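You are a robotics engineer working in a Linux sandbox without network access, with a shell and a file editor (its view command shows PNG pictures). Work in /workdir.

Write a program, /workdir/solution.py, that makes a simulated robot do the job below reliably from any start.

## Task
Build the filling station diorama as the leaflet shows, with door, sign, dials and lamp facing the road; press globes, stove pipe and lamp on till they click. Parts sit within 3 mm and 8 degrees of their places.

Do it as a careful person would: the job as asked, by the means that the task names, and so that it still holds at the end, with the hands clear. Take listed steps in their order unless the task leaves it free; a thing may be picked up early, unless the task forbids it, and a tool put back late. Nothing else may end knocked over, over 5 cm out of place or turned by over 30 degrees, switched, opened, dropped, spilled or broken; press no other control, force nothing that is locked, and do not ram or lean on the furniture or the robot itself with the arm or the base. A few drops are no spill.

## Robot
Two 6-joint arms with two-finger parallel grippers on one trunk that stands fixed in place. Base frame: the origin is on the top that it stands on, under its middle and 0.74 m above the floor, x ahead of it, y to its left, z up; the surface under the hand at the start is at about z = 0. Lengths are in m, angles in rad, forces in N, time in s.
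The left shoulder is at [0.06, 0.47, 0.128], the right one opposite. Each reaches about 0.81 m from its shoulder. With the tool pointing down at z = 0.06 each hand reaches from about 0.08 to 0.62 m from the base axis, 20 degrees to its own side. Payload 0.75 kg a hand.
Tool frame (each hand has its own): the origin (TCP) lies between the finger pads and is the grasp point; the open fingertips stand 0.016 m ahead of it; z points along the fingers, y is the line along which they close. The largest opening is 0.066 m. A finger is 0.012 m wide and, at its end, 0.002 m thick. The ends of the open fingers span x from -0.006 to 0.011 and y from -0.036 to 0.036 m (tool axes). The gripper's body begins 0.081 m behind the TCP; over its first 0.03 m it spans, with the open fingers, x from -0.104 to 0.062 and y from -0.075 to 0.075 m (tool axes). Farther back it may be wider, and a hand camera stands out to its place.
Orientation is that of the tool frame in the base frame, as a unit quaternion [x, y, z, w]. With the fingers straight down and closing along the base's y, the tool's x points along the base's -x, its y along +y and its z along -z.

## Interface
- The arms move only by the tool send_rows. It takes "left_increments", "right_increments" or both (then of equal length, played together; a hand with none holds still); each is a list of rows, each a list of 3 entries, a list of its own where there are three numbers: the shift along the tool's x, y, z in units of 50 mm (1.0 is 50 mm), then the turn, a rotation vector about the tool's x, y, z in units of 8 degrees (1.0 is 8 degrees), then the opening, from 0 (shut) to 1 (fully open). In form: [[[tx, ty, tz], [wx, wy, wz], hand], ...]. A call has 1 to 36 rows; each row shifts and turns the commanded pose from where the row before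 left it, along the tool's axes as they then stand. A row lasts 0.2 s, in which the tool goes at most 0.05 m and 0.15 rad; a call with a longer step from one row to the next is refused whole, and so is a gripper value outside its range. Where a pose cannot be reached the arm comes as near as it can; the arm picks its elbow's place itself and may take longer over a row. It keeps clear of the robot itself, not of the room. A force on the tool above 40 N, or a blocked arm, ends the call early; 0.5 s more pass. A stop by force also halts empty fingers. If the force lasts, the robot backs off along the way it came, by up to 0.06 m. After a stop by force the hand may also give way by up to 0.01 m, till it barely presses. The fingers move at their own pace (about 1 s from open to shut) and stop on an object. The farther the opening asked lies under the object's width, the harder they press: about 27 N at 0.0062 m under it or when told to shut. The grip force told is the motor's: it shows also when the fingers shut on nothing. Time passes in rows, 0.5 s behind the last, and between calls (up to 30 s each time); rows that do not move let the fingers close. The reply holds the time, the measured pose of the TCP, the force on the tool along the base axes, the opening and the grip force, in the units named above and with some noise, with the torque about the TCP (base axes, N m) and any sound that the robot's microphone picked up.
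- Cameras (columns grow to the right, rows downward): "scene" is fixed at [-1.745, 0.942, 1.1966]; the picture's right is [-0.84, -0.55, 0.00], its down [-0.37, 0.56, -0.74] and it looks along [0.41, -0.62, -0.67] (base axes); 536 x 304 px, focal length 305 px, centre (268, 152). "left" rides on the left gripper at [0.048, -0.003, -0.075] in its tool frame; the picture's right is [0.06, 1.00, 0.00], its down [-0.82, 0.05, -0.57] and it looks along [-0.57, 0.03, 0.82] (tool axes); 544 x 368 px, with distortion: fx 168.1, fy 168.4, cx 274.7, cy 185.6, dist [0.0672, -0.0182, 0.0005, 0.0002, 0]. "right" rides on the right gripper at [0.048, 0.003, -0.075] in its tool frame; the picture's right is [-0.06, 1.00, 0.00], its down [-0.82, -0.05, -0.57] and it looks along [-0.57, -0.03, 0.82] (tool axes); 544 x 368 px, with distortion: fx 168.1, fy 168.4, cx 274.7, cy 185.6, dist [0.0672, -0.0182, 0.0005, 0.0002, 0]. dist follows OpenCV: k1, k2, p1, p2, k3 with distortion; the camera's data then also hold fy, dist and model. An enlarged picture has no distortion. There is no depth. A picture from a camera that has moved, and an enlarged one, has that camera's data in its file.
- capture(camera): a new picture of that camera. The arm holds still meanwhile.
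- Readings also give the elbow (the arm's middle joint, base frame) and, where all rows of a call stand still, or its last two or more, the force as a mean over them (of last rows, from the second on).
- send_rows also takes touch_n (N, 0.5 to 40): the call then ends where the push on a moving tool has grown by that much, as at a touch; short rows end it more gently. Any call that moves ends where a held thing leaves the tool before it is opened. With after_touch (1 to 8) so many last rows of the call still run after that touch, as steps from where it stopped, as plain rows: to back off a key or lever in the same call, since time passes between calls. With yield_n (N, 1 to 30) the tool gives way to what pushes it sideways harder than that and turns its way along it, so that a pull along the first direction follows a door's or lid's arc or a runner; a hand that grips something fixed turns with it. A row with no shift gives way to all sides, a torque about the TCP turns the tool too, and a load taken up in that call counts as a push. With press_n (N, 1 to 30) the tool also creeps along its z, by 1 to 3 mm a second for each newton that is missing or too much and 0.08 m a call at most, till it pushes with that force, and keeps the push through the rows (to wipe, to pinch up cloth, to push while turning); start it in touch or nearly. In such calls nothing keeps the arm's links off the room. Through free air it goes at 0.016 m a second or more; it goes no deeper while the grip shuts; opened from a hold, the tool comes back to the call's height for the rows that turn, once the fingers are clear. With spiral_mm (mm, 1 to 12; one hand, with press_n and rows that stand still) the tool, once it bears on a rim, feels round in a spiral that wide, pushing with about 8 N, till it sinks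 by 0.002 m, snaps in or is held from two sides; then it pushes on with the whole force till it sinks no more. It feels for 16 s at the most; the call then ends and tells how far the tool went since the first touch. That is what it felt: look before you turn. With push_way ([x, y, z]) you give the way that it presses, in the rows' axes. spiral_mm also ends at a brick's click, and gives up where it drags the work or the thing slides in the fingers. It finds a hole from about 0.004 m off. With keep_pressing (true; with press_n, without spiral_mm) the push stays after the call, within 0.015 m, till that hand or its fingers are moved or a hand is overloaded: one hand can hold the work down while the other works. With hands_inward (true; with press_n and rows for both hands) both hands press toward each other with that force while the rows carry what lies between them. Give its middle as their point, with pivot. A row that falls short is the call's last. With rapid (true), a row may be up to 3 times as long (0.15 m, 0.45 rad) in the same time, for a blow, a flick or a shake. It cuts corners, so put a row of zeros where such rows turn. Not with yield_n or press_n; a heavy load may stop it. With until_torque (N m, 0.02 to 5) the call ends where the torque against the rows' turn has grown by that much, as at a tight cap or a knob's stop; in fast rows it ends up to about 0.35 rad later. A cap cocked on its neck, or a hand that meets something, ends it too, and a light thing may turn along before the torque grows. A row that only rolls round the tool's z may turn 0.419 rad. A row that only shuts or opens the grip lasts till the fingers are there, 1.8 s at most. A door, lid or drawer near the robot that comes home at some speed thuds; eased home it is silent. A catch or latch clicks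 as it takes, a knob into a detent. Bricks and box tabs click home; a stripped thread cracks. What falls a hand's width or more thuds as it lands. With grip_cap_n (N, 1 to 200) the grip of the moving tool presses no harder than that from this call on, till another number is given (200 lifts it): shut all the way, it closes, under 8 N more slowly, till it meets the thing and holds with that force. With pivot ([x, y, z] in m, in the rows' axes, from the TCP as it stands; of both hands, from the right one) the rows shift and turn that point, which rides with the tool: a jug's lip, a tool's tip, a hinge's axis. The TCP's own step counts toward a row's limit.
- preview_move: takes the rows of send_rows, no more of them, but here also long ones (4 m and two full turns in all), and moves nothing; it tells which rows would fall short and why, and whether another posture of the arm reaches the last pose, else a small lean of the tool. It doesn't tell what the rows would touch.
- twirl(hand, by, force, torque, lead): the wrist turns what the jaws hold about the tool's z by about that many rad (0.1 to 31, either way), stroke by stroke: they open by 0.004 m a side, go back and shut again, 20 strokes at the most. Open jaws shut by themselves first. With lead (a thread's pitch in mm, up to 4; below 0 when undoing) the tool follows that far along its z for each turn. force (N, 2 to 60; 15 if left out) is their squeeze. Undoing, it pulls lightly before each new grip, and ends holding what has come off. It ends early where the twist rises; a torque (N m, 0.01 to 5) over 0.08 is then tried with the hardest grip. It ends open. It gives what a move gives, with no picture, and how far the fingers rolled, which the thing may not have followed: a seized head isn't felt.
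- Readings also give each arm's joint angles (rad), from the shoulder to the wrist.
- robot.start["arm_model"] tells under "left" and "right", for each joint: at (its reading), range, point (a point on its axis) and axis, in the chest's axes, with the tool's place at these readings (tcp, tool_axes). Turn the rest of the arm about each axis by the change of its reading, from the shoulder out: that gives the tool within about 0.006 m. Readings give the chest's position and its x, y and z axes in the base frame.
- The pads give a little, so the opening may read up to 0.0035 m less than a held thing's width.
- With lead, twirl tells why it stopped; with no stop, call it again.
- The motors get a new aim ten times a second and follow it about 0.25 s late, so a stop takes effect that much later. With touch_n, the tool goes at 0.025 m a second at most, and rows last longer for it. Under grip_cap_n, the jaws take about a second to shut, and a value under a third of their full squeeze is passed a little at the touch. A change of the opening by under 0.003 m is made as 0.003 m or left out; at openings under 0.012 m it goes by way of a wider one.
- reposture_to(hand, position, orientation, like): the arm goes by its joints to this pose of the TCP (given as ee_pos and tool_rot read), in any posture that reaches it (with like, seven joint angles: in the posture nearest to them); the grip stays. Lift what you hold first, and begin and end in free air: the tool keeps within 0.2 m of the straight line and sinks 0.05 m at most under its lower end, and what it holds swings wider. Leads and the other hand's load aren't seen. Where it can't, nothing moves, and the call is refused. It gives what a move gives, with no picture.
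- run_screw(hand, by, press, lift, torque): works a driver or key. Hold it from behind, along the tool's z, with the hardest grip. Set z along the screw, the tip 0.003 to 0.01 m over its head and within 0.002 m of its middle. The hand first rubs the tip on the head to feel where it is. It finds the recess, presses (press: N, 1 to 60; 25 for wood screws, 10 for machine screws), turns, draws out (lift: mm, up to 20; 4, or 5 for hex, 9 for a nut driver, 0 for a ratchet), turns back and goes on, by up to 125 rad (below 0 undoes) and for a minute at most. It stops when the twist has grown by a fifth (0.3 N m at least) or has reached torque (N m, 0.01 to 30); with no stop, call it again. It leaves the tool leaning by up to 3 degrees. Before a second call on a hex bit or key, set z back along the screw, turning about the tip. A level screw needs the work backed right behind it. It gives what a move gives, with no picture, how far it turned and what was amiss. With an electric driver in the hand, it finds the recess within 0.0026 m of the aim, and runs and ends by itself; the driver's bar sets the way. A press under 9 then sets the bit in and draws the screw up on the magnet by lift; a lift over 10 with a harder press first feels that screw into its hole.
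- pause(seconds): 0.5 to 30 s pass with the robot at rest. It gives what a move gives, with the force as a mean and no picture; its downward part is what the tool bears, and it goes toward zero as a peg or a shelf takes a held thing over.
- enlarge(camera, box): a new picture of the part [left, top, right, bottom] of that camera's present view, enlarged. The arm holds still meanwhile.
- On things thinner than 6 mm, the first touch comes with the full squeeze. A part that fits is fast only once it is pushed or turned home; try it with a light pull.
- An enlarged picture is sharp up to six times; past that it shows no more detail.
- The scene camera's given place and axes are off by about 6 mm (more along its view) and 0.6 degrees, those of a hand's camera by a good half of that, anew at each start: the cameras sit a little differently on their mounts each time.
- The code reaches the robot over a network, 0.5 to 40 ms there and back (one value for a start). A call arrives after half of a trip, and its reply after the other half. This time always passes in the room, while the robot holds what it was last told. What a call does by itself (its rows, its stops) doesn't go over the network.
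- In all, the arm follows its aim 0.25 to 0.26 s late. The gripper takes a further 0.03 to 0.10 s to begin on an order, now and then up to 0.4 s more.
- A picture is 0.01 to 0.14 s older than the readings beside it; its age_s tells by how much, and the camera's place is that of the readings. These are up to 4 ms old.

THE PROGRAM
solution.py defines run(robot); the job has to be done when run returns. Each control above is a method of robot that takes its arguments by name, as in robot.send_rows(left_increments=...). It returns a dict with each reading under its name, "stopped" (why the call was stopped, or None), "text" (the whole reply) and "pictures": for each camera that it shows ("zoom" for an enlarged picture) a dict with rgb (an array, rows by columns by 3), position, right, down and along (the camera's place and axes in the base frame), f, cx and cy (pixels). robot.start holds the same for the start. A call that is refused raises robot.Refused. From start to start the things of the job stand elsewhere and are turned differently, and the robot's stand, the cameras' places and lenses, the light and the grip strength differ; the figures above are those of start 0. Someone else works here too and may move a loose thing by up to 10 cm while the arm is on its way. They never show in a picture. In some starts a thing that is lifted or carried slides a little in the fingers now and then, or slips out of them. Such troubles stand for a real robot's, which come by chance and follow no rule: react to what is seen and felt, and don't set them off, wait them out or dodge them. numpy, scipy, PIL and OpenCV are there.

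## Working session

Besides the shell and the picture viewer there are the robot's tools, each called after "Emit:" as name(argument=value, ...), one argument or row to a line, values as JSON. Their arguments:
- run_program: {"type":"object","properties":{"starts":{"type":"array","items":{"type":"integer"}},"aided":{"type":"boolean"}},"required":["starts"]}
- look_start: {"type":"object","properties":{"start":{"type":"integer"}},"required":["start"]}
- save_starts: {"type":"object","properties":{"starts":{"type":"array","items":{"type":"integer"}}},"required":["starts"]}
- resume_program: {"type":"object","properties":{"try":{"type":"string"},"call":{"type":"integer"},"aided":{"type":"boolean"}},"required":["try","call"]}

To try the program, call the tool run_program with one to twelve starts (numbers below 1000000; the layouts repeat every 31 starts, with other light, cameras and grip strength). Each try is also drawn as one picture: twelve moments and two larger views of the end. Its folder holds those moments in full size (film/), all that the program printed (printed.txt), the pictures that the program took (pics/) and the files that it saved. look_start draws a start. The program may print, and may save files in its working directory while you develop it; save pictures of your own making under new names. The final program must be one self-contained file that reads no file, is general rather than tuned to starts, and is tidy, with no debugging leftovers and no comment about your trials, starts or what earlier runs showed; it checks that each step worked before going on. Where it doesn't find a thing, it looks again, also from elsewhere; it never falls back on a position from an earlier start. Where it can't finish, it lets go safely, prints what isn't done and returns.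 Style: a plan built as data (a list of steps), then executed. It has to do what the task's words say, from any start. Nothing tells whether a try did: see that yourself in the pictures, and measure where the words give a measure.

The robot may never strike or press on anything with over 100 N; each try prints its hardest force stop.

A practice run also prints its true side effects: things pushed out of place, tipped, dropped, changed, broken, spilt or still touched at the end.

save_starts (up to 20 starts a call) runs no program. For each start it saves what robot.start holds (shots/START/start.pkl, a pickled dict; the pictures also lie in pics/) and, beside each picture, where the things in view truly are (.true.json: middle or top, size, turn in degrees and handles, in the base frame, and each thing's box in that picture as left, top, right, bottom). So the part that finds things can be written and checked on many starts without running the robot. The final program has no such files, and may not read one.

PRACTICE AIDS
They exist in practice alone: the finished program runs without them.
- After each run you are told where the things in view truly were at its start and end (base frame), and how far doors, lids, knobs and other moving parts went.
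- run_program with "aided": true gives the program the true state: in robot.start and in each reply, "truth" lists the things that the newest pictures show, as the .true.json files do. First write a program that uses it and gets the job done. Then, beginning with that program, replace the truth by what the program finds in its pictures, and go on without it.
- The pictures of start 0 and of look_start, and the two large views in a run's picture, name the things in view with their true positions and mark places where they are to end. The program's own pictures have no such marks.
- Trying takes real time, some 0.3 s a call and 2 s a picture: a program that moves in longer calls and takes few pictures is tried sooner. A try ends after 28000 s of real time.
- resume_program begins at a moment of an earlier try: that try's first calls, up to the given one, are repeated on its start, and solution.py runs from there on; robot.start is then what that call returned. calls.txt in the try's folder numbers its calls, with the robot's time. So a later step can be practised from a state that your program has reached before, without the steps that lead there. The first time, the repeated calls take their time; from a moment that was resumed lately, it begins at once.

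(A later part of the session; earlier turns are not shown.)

```bash
cd /workdir && cat src/55_room.py
```

```text
# ---------------------------------------------------------------- the room: looking and finding a way

DOWN = np.diag([-1.0, 1, -1])
PICTURE_NOISE = spread(0.12 * MM, 0.08)
SIZE_DOUBT = 0.2 * MM
CLEAR_SHAPE = 0.68
CRUISING_HEIGHT = 0.1


def leaning(azimuth, tilt, roll):
    """Tool orientations whose fingers lean by `tilt` toward `azimuth`, rolled about the fingers."""
    angles = np.stack(np.broadcast_arrays(azimuth, -np.asarray(tilt)), -1).reshape(-1, 2)
    rolls = np.broadcast_arrays(azimuth, tilt, roll)[2].reshape(-1, 1)
    return Rotation.from_euler("ZY", angles).as_matrix() @ DOWN @ Rotation.from_euler("z", rolls).as_matrix()


def facing(point, spot):
    """The pose of a tool at a spot whose camera has a point in the middle of its view."""
    way = point - spot
    return frame(leaning(np.arctan2(way[1], way[0]), np.arctan2(norm(way[:2]), -way[2]) - 33 * DEG, 0)[0], spot)


def by_size(view, thing):
    """The noise that a thing's doubtful size brings into its distance from the camera."""
    step = np.r_[(thing.middle - view.eye) * SIZE_DOUBT / thing.model.radius, 0, 0, 0]
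    return np.outer(step, step)


def corners(model, pose, margin):
    return apply(pose, np.array(list(product(*zip(model.low - margin, model.high + margin)))))


class Room:
    """The robot and all that is known to stand round it."""

    def __init__(self, robot):
        self.robot, self.belief = robot, Belief()
        self.arms = {hand: Arm(self, hand) for hand in HANDS}
        self.table = Body(table_model(), np.eye(4))
        self.board = Thing(self.belief, board_model())
        self.base = Thing(self.belief, base_model())
        self.parts, self.bounds, self.clicks = [], [], 0

    def call(self, control, **arguments):
        try:
            reply = getattr(self.robot, control)(**arguments)
        except self.robot.Refused as refusal:
            raise Setback(f"{control} was refused: {refusal}") from refusal
        for arm in self.arms.values():
            if arm.hand + "_ee_pos" in reply:
                arm.read(reply)
        self.clicks += any(sound in str(reply.get("heard")) for sound in ("snap", "click"))
        return reply

    def other(self, arm):
        return self.arms[HANDS[arm.hand == HANDS[0]]]

    def bodies(self, without=()):
        """All that shows in a picture, but for the hands."""
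        things = [self.table, self.board, self.base] + [p for p in self.parts if p.found]
        things += [p.rack for p in self.parts if p.rack]
        return [Body(t.model, t.pose) for t in things if t not in without]

    def relief(self, without=()):
        held = [arm.held for arm in self.arms.values()]
        return Relief(self.bodies([*without, *held]) + self.bounds)

    # ------------------------------------------------------------ pictures

    def view(self, arm, picture):
        view = View(picture)
        view.arm = arm
        self.aim_view(view)
        view.balance(self.bodies())
        return view

    def aim_view(self, view):
        arm, other = view.arm, self.other(view.arm)
        view.pose, view.hand = arm.camera.pose, fingers(arm.pose, arm.opening) + gripper(other.pose, other.opening)

    def snap(self, arm, points=None):
        """A picture from a hand's camera: the whole view, or an enlargement that holds the given points."""
        if points is None:
            return self.view(arm, self.call("capture", camera=arm.hand)["pictures"][arm.hand])
        lens = arm.lens
        local = apply(inv(arm.camera.pose), points)
        size = np.array(lens["rgb"].shape[1::-1])
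        pixels = local[:, :2] / np.maximum(local[:, 2:], 0.02) * lens["f"] + [lens["cx"], lens["cy"]]
        low, high = np.clip(pixels.min(0), 0, size), np.clip(pixels.max(0), 0, size)
        span = size * np.clip(((high - low) / size).max(), 1 / 6, 1)
        corner = np.clip((low + high - span) / 2, 0, size - span)
        return self.enlarge(arm, [int(round(n)) for n in (*corner, *(corner + span))])

    def enlarge(self, arm, part):
        return self.view(arm, self.call("enlarge", camera=arm.hand, box=part)["pictures"]["zoom"])

    def focus(self, view, thing):
        """The point about which a thing is measured in a view."""
        return view.eye + 0.15 * view.pose[:3, 2] if thing in (self.board, self.base) else thing.middle

    def doubt(self, view, thing):
        return self.belief.relative(thing, view.arm.camera, self.focus(view, thing))[1]

    def match(self, view, thing, riders, cov, start=np.zeros(6)):
        """Fits a thing, with what rides on it, to a view, beginning a step away from its believed pose."""
        about, things = self.focus(view, thing), (thing, *riders)
        moved = nudge(start, about)
        bodies = [Body(t.model, moved @ t.pose) for t in things]
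        found = fit([view], bodies, self.bodies(things), apply(moved, about), cov)
        return replace(found, move=found.move @ moved)

    def observe(self, view, thing, riders=(), least=0.15, noise=PICTURE_NOISE):
        """Learns from how a thing shows in a view. The result has no support if it doesn't show well enough."""
        def measure(cov):
            found = self.match(view, thing, riders, 1.5 * cov)
            if found.count < 12 or found.shape < (0.45 if found.support >= least else CLEAR_SHAPE):
                found.support = 0.0
            return found

        noise = noise + by_size(view, thing)
        found = self.belief.learn(thing, view.arm.camera, self.focus(view, thing), measure, noise)
        self.aim_view(view)
        return found

    def regain(self, view, thing, jolt):
        """Observes a thing that may have been jolted out of its believed pose, by some times `jolt`."""
        axes = block_diag(*[thing.parent.pose[:3, :3]] * 2)
        known = 1.5 * (self.doubt(view, thing) + PICTURE_NOISE + by_size(view, thing))
        wide, near = known + axes @ jolt @ axes.T, self.match(view, thing, (), known)

        def merit(found):
            step = gap(found.move, np.eye(4), thing.middle)
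            clearness = (found.shape + found.support / 2) * min(1, found.count / (0.8 * near.count))
            return clearness - 0.03 * np.sqrt(step @ np.linalg.solve(wide, step))

        if near.shape < 0.8 and near.count >= 12:
            scale = np.repeat([1, thing.model.radius], 3)
            ways, sizes, _ = np.linalg.svd(jolt * np.outer(scale, scale))
            steps = [times * ways[:, k] * np.sqrt(sizes[k]) / scale for k in range(3) for times in (-3, -1.5, 1.5, 3)]
            far = max((self.match(view, thing, (), wide, axes @ step) for step in [np.zeros(6)] + steps), key=merit)
            clearer = far.shape > max(near.shape + 0.15, CLEAR_SHAPE) and far.support > near.support
            if clearer and far.count > 0.7 * near.count:
                thing.put(thing.parent, far.move @ thing.pose, jolt / 9 + axes.T @ known @ axes)
        return self.observe(view, thing)

    def calibrate(self, view):
        """Learns from the fingers in a view how the camera sits on the hand."""
        arm, hand = view.arm, view.hand[:2]
        view.hand = []
        found = self.belief.learn(arm.jaws, arm.camera, view.eye,
                                  lambda cov: fit([view], hand, [], view.eye, cov), PICTURE_NOISE)
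        self.aim_view(view)
        return found

    def orient(self, view):
        """Learns from base and board in a view where the camera is, and whether the base has been pushed."""
        built = [p for p in self.parts if p.placed]
        if self.doubt(view, self.base)[:3, :3].trace() > (4 * MM) ** 2:
            self.observe(view, self.board, [self.base, *built], 0.3, spread(1.5 * MM, 0.5))
        found = self.observe(view, self.base, built, 0.36)
        if not found.support and found.count >= 12:
            if found.count > 80 and self.match(view, self.base, built, spread(12 * MM, 1.5)).support > 0.42:
                view.arm.loosen(0.6 * DEG)
                self.base.loosen(spread([8 * MM, 8 * MM, 0], [0, 0, 1.5]))
            found = self.observe(view, self.base, built, 0.22)
        view.oriented = found.support > 0
        self.observe(view, self.board, least=0.3)

    def look(self, arm, points=None):
        view = self.snap(arm, points)
        self.orient(view)
        return view

    # ------------------------------------------------------------ ways through free air

    def bulk(self, arm):
        """Points on a hand and its load, in the tool's frame, and the room that each needs."""
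        points, needs = hull(max(arm.opening, arm.asked)), HULL_NEEDS
        if arm.held:
            load = apply(arm.held.local, np.concatenate([skin(arm.held.model)[0], arm.held.model.points[::4]]))
            points, needs = np.concatenate([points, load]), np.r_[needs, np.zeros(len(load))]
        return points, needs

    def elbowroom(self, arm, postures, relief):
        """For each posture the room that an arm has beyond its needs: beside the relief, the mast and the other arm."""
        (points, needs), other = self.bulk(arm), self.other(arm)
        points = apply(arm.place_at(postures), points)
        by_hand = clearance([Body(HALO, other.pose)], points.reshape(-1, 3)).reshape(len(postures), -1)
        limbs = forearm(arm.hand, postures)[:, :, None] - forearm(other.hand, other.q)
        return np.min([(np.minimum(relief.room(points), by_hand) - needs / 2).min(1), off_mast(arm.hand, postures),
                       np.linalg.norm(limbs, axis=3).min((1, 2)) - 0.11], 0)

    def vantage(self, arm, poses, thing, doubt):
        """Of the poses that a hand reaches with room to spare, the one (if any) whose view best settles a doubt."""
        poses, other, body = np.array(poses), self.other(arm), Body(thing.model, thing.pose)
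        room = self.elbowroom(arm, arm.aim(poses), self.relief())
        ease = np.minimum(np.minimum(room / 0.011, arm.reaches(poses) / 0.05 + 0.6), 1)
        levers = np.array([carry(p - thing.middle)[:3] for p in corners(thing.model, thing.pose, 0)])
        view = View(arm.lens)
        view.f, view.centre, view.size = 3 * view.f, 3 * view.centre, 3 * view.size
        known = np.linalg.inv(doubt + PICTURE_NOISE)

        def doubt_left(pose):
            view.pose = pose @ arm.camera.local
            view.hand = fingers(pose, arm.asked) + gripper(other.pose, other.opening)
            line = outline(view, body, self.bodies([thing]), 9.0)
            _, jac, floor = leverage(view, body, line, thing.middle)
            seen = np.linalg.inv((jac.T * line.weights / (16 * floor ** 2)) @ jac + known / 100)
            left = np.linalg.inv(known + np.linalg.inv(seen + PICTURE_NOISE + by_size(view, thing)))
            return np.sum(levers @ left * levers)

        return sorted(poses[ease >= max(ease.max(), 0)], key=doubt_left)[:1]

    def route(self, arm, goal):
        """Postures that lead to a goal posture, rising and swerving to the arm's own side as far as it takes."""
        relief, ends, best = self.relief(), (arm.pose, arm.place_at(goal)), (-np.inf, None)
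        far, side = norm((ends[0] - ends[1])[:2, 3]) > 0.1, np.sign(SHOULDER[arm.hand][1])
        least = [far * (CRUISING_HEIGHT - apply(pose, self.bulk(arm)[0])[:, 2].min()) for pose in ends]
        for detour in sorted(product(product((0, 0.12), (0, 0.04, 0.08, 0.13, 0.19)), repeat=2), key=np.sum):
            stops = [arm.above(shift(y=side * aside) @ pose, max(up, low))
                     for (aside, up), low, pose in zip(detour, least, ends) if max(aside, up, low) > 0.01] + [goal]
            path = np.concatenate([np.linspace(a, b, int(np.abs(b - a).max() / 0.02) + 2)
                                   for a, b in zip([arm.q] + stops, stops)])
            room = self.elbowroom(arm, path, relief)
            to_start, to_end = (np.linalg.norm(arm.place_at(path)[:, :3, 3] - p[:3, 3], axis=1) for p in ends)
            wanted = np.minimum(np.minimum(room[0] + 0.2 * to_start, room[-1] + 0.2 * to_end) - 4 * MM, 10 * MM)
            spare = (room - wanted).min()
            if spare > best[0] and not np.any((room < 0) & (wanted > 4 * MM)):
                best = spare, stops
            if spare >= 0:
                break
        if best[1] is None:
            raise Setback(f"the {arm.hand} arm finds no clear way")
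        return best[1]

    def make_way(self, arm):
        """Parks the other hand; this one first, if it stands in the way of that."""
        try:
            self.park(self.other(arm))
        except Setback:
            self.park(arm)
            self.park(self.other(arm))

    def travel(self, arm, pose):
        """Takes a hand to a pose through free air."""
        self.make_way(arm)
        goal = arm.aim(pose)
        if arm.reaches(pose) < -0.12 or self.elbowroom(arm, goal[None], self.relief())[0] < -2.5 * MM:
            raise Setback(f"the {arm.hand} arm has no room where it is to go")
        arm.swing(self.route(arm, goal))

    def park(self, arm):
        """Takes a hand to its own side, from where its camera watches the base."""
        if not arm.parked:
            spot = np.array([0.27, np.sign(SHOULDER[arm.hand][1]) * 0.42, 0.2])
            arm.swing(self.route(arm, arm.aim(facing(self.base.middle, spot))))
            if not arm.held and arm.asked < WIDEST:
                arm.grip(WIDEST)
            arm.parked = True

    def stand_by(self, arm, thing, doubt):
        """Brings a free hand to where it best sees what the other one holds."""
        side = np.sign(SHOULDER[arm.hand][1])
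        angles = np.array([75, 105, 130, 150, 170]) * DEG
        poses = [facing(thing.middle, thing.middle + [out * np.cos(angle), side * out * np.sin(angle), up])
                 for angle, out, up in product(angles, (0.13, 0.17, 0.23), (0.05, 0.1, 0.15))]
        for pose in self.vantage(arm, [arm.pose] + poses, thing, doubt):
            if norm(pose - arm.pose) > 0:
                with suppress(Setback):
                    arm.swing(self.route(arm, arm.aim(pose)))
```

```bash
cd /workdir && cat src/60_survey.py src/45_belief.py src/50_arm.py
```

```text
# ---------------------------------------------------------------- finding the base and the parts

TABLE_AREA = np.array([[0.08, -0.58], [0.62, 0.55]])
CLEAR_FIND = 0.44
LOOSE_DOUBT = spread(2 * MM, 5.0)


def station_kind():
    """The board with the base on it, for telling roughly where both are."""
    top = 9 + 16
    return Kind(Model([box(390, 150, (0, 9), "mat"), box(140, (-80, 100), (9, top), "paving"),
                       decal("+z", top, (138, (-79, -60)), "road"), decal("+z", top, ((-113, -17), (21, 82)), "floor"),
                       decal("+z", top, ((-1, 138), (38, 99)), "grass")]), [UPRIGHT], 1)


def find_station(room, views):
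    """Finds board and base in the first views; from then on the arms are measured against the board."""
    points, normals, paints, _ = skin(station_kind().model, 900)
    points, paints = points[normals[:, 2] > 0.9], paints[normals[:, 2] > 0.9]
    kinds, which, counts = np.unique(paints, return_inverse=True, return_counts=True)
    weights = (counts ** -0.5)[which]
    clues = [Clues(view, [room.table]) for view in views]
    maps = [cv2.blur(np.stack([likeness(c.tones, k) - 0.25 for k in kinds], -1), (3, 3)) for c in clues]
    rng = np.random.default_rng(0)
    places = rng.uniform([0.2, -0.3, -np.pi], [0.55, 0.3, np.pi], (6000, 3))
    for jitter in (1.0, 0.6, 0.3, 0.15, 0.07, 0.0):
        poses = frame(Rotation.from_euler("z", places[:, 2:]).as_matrix(), np.c_[places[:, :2], 0 * places[:, 0]])
        values = 0
        for c, evidence in zip(clues, maps):
            v, u, seen = c.look_up(apply(poses, points))
            values = values + (evidence[v, u, which] * seen) @ weights
        keep = np.argsort(-values)[:20]
        places = np.repeat(places[keep], 40, 0) + rng.normal(size=(800, 3)) * jitter * [0.025, 0.025, 0.15]
    pose = poses[keep[0]] @ shift(z=9 * MM)
    room.board.put(None, pose, spread([0.02, 0.02, 0], [0, 0, 4]))
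    room.base.put(room.board, pose @ shift(y=0.01), spread([3 * MM, 3 * MM, 0.1 * MM], [0.05, 0.05, 1]))
    for view in views:
        room.observe(view, room.board, [room.base], noise=spread(1.5 * MM, 0.5))


def set_out(room):
    """Finds board and base in the first pictures, and returns those."""
    views = [room.view(arm, arm.lens) for arm in room.arms.values()]
    for view in views:
        room.calibrate(view)
    find_station(room, views)
    for view in views:
        view.balance(room.bodies())
        room.orient(view)
    room.board.put(None, room.board.pose, np.zeros((6, 6)))
    for arm in room.arms.values():
        arm.loosen_mount()
    room.bounds = [Body(keep_out_model(), room.board.pose), Body(trunk_model(), np.eye(4))]
    return views


def overlook(room, arm, pose):
    """The whole view from a pose, and enlargements of the ground before the fingers."""
    room.travel(arm, pose)
    room.look(arm)
    views = []
    for half in ([0, 0, 290, 196], [254, 0, 544, 196]):
        views.append(room.enlarge(arm, half))
        room.orient(views[-1])
    return views


def scan(room, inward):
    """Views of the whole table: each hand's camera sees its half, strip by strip."""
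    views, middle = [], room.board.middle
    for arm in room.arms.values():
        y = middle[1] + np.sign(SHOULDER[arm.hand][1]) * (0.27 - inward)
        for x, tilt in ((middle[0] + 0.06, 6), (middle[0] + 0.11, 16), (middle[0] - 0.02, 0), (0.19, 0)):
            with suppress(Setback):
                views += overlook(room, arm, frame(leaning(0, tilt * DEG, 0)[0], [x, y, 0.19]))
        room.park(arm)
        views.append(room.look(arm))
    return views


def lay(room, part, pose, doubt=(1.5 * MM, 3.0)):
    """Notes that a part lies loose at a pose."""
    shifts, turns = doubt
    part.put(room.board, pose, spread([shifts, shifts, 0.6 * MM], [1.0, 1.0, turns]) * (4 if part.kind.ball else 1))
    part.found, part.placed = True, False
    part.rack = Body(part.kind.rack, pose) if part.kind.racked else None


def setting(room, part):
    """What to look for of a loose part, the bodies round it, and the ground that it may lie on."""
    kind = part.kind.in_rack if part.kind.racked else part.kind
    return kind, room.bodies([part, part.rack]) + room.bounds, Relief([room.board, room.base])


def twins(room, part):
    return [p for p in room.parts if p.step.kind == part.kind.twin and not p.placed]


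def area_round(point, reach):
    return point[:2] + np.array([[-reach], [reach]])


def seek(room, part, views, area):
    """Looks for a part in some views, within an area. Places where it was sought in vain count less."""
    part.found, part.rack, part.odds = False, None, 0.0
    kind, known, ground = setting(room, part)
    clues = [Clues(view, known) for view in views]
    finds = search(kind, clues, known, ground, area, 3 + 5 * kind.ball + len(part.refuted))
    merits = [f.merit - 0.25 * sum(norm(apply(f.pose, part.centre) - place) < 0.015 for place in part.refuted)
              for f in finds]
    part.merit = max(merits, default=0.0)
    if part.merit > 0.3:
        lay(room, part, finds[np.argmax(merits)].pose)
        for c in best_clues(part.model, part.pose, clues, 5 * bool(part.kind.printed)):
            part.weigh(by_sides(part.kind, examine(kind, part.pose, c, known, ground).pose, c.view, known))


def take_stock(room, views=()):
    """Scans the table, from other places if need be, till every loose part has shown clearly."""
    for inward in (0.0, 0.1, -0.07):
        unsure = [p for p in room.parts if not p.placed and not (p.found and p.merit > CLEAR_FIND)]
        unsure += [twin for p in unsure for twin in twins(room, p) if twin not in unsure]
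        if unsure:
            views = [*views, *scan(room, inward)]
        for part in unsure:
            part.found, part.rack = False, None
        for part in sorted(unsure, key=lambda p: list(KINDS).index(p.step.kind)):
            seek(room, part, views, TABLE_AREA)


def look_for(room, part):
    """Looks for a part round the place where it last was, then all over the table."""
    if part.parent:
        place = part.middle
        arm = min(room.arms.values(), key=lambda a: norm(SHOULDER[a.hand] - place))
        way = place - SHOULDER[arm.hand]
        room.make_way(arm)
        views, arm.asked = [], WIDEST
        for swerve in (-0.5, 0.5):
            rots = leaning(np.arctan2(way[1], way[0]) + swerve, np.array([25, 10, -10]) * DEG, 0)
            poses = [frame(rot, np.r_[place[:2], height] + back * rot[:, 0])
                     for rot, back in zip(rots, (0.06, 0.02, -0.04)) for height in (0.17, 0.23)]
            for pose in room.vantage(arm, poses, part, LOOSE_DOUBT):
                views += overlook(room, arm, pose)
        if views:
            seek(room, part, views, area_round(place, 0.14))
    if part.merit <= CLEAR_FIND or not part.found:
        take_stock(room)
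    return part.found


# ---------------------------------------------------------------- what is believed, and how firmly

class Belief:
    """One Kalman filter over the errors of all its members: arms, cameras, base and parts."""

    def __init__(self):
        self.cov, self.members = np.zeros((0, 0)), []

    def enrol(self, member, cov):
        self.cov = block_diag(self.cov, cov)
        self.members.append(member)
        return slice(len(self.cov) - len(cov), len(self.cov))

    def reset(self, block, cov):
        self.cov[block, :] = self.cov[:, block] = 0
        self.cov[block, block] = cov

    def relative(self, thing, other, about):
        """The step of a thing against another about a point, per unit of each error, and its covariance."""
        jac = carry(about) @ (thing.motion() - other.motion())
        return jac, jac @ self.cov @ jac.T

    def learn(self, thing, other, about, measure, noise):
        """Takes in a measurement of a thing against another; `measure` turns a prior covariance into a Fit."""
        jac, known = self.relative(thing, other, about)
        found = measure(known + noise)
        if found.support:
            gain = self.cov @ jac.T @ np.linalg.inv(known + noise)
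            exact = self.cov @ jac.T @ np.linalg.inv(known + 1e-4 * noise)
            wanted = inv(other.pose) @ nudge(jac @ gain @ gap(found.move, np.eye(4), about), about) @ thing.pose
            self.cov -= gain @ (known + noise - found.cov) @ gain.T
            self.cov = (self.cov + self.cov.T) / 2
            for _ in range(3):
                errors = exact @ gap(other.pose @ wanted, thing.pose, about)
                for member in self.members:
                    member.correct(errors[member.block])
        return found


class Thing:
    """Something rigid that rides on a parent, or stands in the room. Its error is a step in the parent's axes."""

    def __init__(self, belief, model, parent=None, pose=np.eye(4), cov=np.zeros((6, 6))):
        self.belief, self.model = belief, model
        self.centre = np.zeros(3) if model is None else model.middle
        self.block = belief.enrol(self, cov)
        self.put(parent, pose, cov)

    def put(self, parent, pose, cov):
        self.parent, self.local = parent, pose if parent is None else inv(parent.pose) @ pose
        self.belief.reset(self.block, cov)

    def loosen(self, cov):
        self.belief.cov[self.block, self.block] += cov

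    def correct(self, step):
        self.local = nudge(step, apply(self.local, self.centre)) @ self.local

    @property
    def pose(self):
        return self.local if self.parent is None else self.parent.pose @ self.local

    @property
    def middle(self):
        return apply(self.pose, self.centre)

    def motion(self):
        """The thing's step about the room's origin per unit of each error."""
        if self.parent is None:
            jac, axes = np.zeros((6, len(self.belief.cov))), np.eye(3)
        else:
            jac, axes = self.parent.motion(), self.parent.pose[:3, :3]
        jac[:, self.block] = carry(-self.middle) @ block_diag(axes, axes)
        return jac


# ---------------------------------------------------------------- moving an arm

class Setback(Exception):
    """A step didn't go as planned; it may be tried again."""


def line(start, end, shares):
    """Poses along the straight way from one pose to another."""
    step = gap(end, start, start[:3, 3])
    shares = np.asarray(shares)[:, None]
    return frame(Rotation.from_rotvec(shares * step[3:]).as_matrix() @ start[:3, :3], start[:3, 3] + shares * step[:3])


def eased(count):
    """Shares of a way for so many rows, with a soft start and end."""
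    return 0.5 - 0.5 * np.cos(np.arange(1, count + 1) * np.pi / count)


class Arm:
    """One arm. Its joints truly stand at their readings plus an offset, some play, and a sag under load.

    `pose` is the tool's true pose as far as it is known. `lead` is how far the command lies ahead
    of the readings: friction holds each joint still till that exceeds its dead band."""
    OFFSET, PLAY, SAG = 2.2 * DEG, 0.12 * DEG, 0.02
    BEARING = 15.0

    def __init__(self, room, hand):
        self.room, self.hand, self.belief = room, hand, room.belief
        self.errors, self.mount = np.zeros((3, 6)), np.eye(4)
        joint_cov = np.diag(np.repeat([self.OFFSET, self.PLAY, self.SAG], 6) ** 2)
        self.block = self.belief.enrol(self, block_diag(joint_cov, spread(2 * MM, 0.15)))
        self.lead, self.held, self.parked = np.zeros(6), None, False
        self.q = joints(hand, self.read_pose(room.robot.start))
        self.read(room.robot.start)
        self.asked = self.opening
        self.lens = room.robot.start["pictures"][hand]
        mounted = inv(self.read_pose(room.robot.start)) @ View(self.lens).pose
        self.camera = Thing(self.belief, None, self, self.pose @ mounted, spread(3.5 * MM, 0.35))
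        self.jaws = Thing(self.belief, None, self, self.pose)

    def read_pose(self, reply):
        return frame(Rotation.from_quat(reply[self.hand + "_tool_rot"]).as_matrix(), reply[self.hand + "_ee_pos"])

    def read(self, reply):
        q = joints(self.hand, self.read_pose(reply))
        kept = np.exp(-np.abs(q - self.q).sum() / 1.5)
        play = slice(self.block.start + 6, self.block.start + 12)
        self.belief.cov[play] *= kept
        self.belief.cov[:, play] *= kept
        self.belief.cov[play, play] += (1 - kept ** 2) * self.PLAY ** 2 * np.eye(6)
        self.errors[1] *= kept
        self.q, self.opening = q, reply[self.hand + "_finger_gap"]
        self.force = np.array(reply[self.hand + "_wrist_force"])
        self.lever = forward(self.hand, q)[1][2]
        self.correct(np.zeros(24))

    def correct(self, step):
        self.errors += step[:18].reshape(3, 6)
        self.mount = nudge(step[18:], SHOULDER[self.hand]) @ self.mount
        pose, self.jac = forward(self.hand, self.q + self.errors[0] + self.errors[1] + self.errors[2] * self.lever)
        self.pose = self.mount @ pose

    def loosen(self, angle):
        offsets = slice(self.block.start, self.block.start + 6)
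        self.belief.cov[offsets, offsets] += angle ** 2 * np.eye(6)

    def loosen_mount(self):
        """Lets the arm's stand take up what the board's place, once settled on, is off by."""
        mount = slice(self.block.start + 18, self.block.stop)
        self.belief.cov[mount, mount] += spread([0.015, 0.015, 0], 0)

    def motion(self):
        jac = np.zeros((6, len(self.belief.cov)))
        by_joint = carry(-self.pose[:3, 3]) @ self.jac
        jac[:, self.block] = np.c_[by_joint, by_joint, by_joint * self.lever, carry(-SHOULDER[self.hand])]
        return jac

    def aim(self, poses):
        """The readings at which the tool truly stands at a pose, or at each of a stack."""
        q = joints(self.hand, inv(self.mount) @ poses)
        return q - self.errors[0] - self.errors[1] - self.errors[2] * forward(self.hand, q)[1][..., 2, :]

    def reaches(self, poses):
        return slack(self.hand, joints(self.hand, inv(self.mount) @ poses) - self.errors[0])

    def above(self, pose, height):
        """The readings with the tool higher up; it leans away from the shoulder as far as it takes to get there."""
        across = unit(np.cross(pose[:3, 3] - SHOULDER[self.hand], Z))
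        q = self.aim(np.array([nudge(np.r_[height * Z, lean * DEG * across], pose[:3, 3]) @ pose
                               for lean in range(0, 41, 8)]))
        q = q[np.argmax(np.minimum(slack(self.hand, q), 0))]
        return np.clip(q, least_angles(q), HIGHEST)

    def place_at(self, q):
        """The tool's true pose at given readings."""
        lever = forward(self.hand, q)[1][..., 2, :]
        return self.mount @ forward(self.hand, q + self.errors[0] + self.errors[2] * lever)[0]

    def send(self, commands):
        """Plays rows that take the commanded joints through the given angles. Returns what stopped them, if any."""
        poses = forward(self.hand, np.vstack([self.q + self.lead, commands]))[0]
        rows, self.parked = [], False
        for step in inv(poses[:-1]) @ poses[1:]:
            shifts, turns = step[:3, 3] / 0.05, rotvec(step) / (8 * DEG)
            pieces = int(max(norm(shifts), norm(turns)) / 0.98) + 1
            rows += [[(spin(-turns * 8 * DEG * k / pieces) @ shifts / pieces).tolist(), (turns / pieces).tolist(),
                      float(np.clip(self.asked / WIDEST, 0, 1))] for k in range(pieces)]
        for first in range(0, len(rows), 36):
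            reply = self.room.call("send_rows", **{self.hand + "_increments": rows[first:first + 36]})
            hitch = reply["stopped"] or ("out of reach" in reply["text"] and "it fell short")
            if hitch:
                break
        self.lead = np.zeros(6) if hitch else commands[-1] - self.q
        return hitch

    def follow(self, path):
        """Takes the readings through the given angles, with each command a dead band ahead."""
        sag, half = dead_band(np.vstack([self.q, path]))
        strain, commands = np.clip((self.lead - sag[0]) / half[0], -1, 1), []
        for k, move in enumerate(np.diff(np.vstack([self.q, path]), axis=0), 1):
            strain = np.clip(strain + 8 * move / half[k], -1, 1)
            commands.append(path[k - 1] + sag[k] + strain * half[k])
        hitch = self.send(np.array(commands))
        if hitch:
            raise Setback(f"the {self.hand} arm did not get there: {hitch}")
        return strain

    def go(self, path):
        """Follows a path through free air. What the dead bands can't account for is taken as a steady pull."""
        strain = self.follow(path)
        sag, half = dead_band(self.q)
        low, high = np.where(strain >= 1, 0.5, -1), np.where(strain <= -1, -0.5, 1)
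        self.lead = np.clip(self.lead, sag + low * half, sag + high * half)

    def straight(self, pose, pace):
        """The readings along the straight way to a pose, at no more than `pace` metres a row."""
        step = gap(pose, self.pose, self.pose[:3, 3])
        return self.aim(line(self.pose, pose, eased(int(1.6 * max(norm(step[:3]) / pace, norm(step[3:]) / 0.1)) + 1)))

    def glide(self, pose, pace=0.02):
        if self.reaches(pose) < -0.12:
            raise Setback(f"the {self.hand} arm cannot reach there")
        self.go(self.straight(pose, pace))

    def miss(self, pose, point):
        """The step that is left to a pose, about a point."""
        return gap(pose, self.pose, point)

    def close_in(self, pose, within, point=None, tries=6):
        """Corrects the tool's pose till a point that rides on it lies within a distance of its aim, or is held up."""
        local, before = np.zeros(3) if point is None else apply(inv(self.pose), point), np.full(6, np.inf)
        for _ in range(tries):
            left = self.miss(pose, apply(self.pose, local))
            if norm(left[:3]) < within and norm(left[3:]) < 0.5 * DEG + 5 * within:
                break
            if left[2] < 0 and self.force[2] > self.BEARING:
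                self.relax()
                break
            if norm(left[:3]) > 3.5 * MM and norm((left - before)[:3]) < 0.5 * MM:
                raise Setback(f"the {self.hand} hand is held up")
            before = left
            self.glide(pose)

    def swing(self, stops):
        """Moves joint by joint through a list of postures."""
        path = []
        for start, end in zip([self.q] + stops, stops):
            shares = np.linspace(0, 1, 21)[:, None]
            poses = forward(self.hand, start + shares * (end - start))[0]
            steps = inv(poses[:-1]) @ poses[1:]
            longest = max(np.linalg.norm(steps[:, :3, 3], axis=1).max() / 0.042,
                          np.linalg.norm(rotvec(steps), axis=1).max() / 0.125)
            path.extend(start + eased(int(32 * longest) + 1)[:, None] * (end - start))
        self.go(np.array(path))

    def grip(self, opening):
        self.asked = opening
        self.send(np.tile(self.q + self.lead, (2, 1)))

    def bear(self, force, point, posture):
        """Leans on what the tool touches at a point in that posture, with a force beyond the joints' friction."""
        strain = self.jac.T @ np.r_[force, np.cross(point - self.pose[:3, 3], force)] / STIFFNESS
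        sag, half = dead_band(posture)
        self.send(np.linspace(self.q + self.lead, posture + sag + strain + half * np.tanh(strain / half), 4)[1:])

    def relax(self):
        self.bear(np.zeros(3), self.pose[:3, 3], self.q)
```

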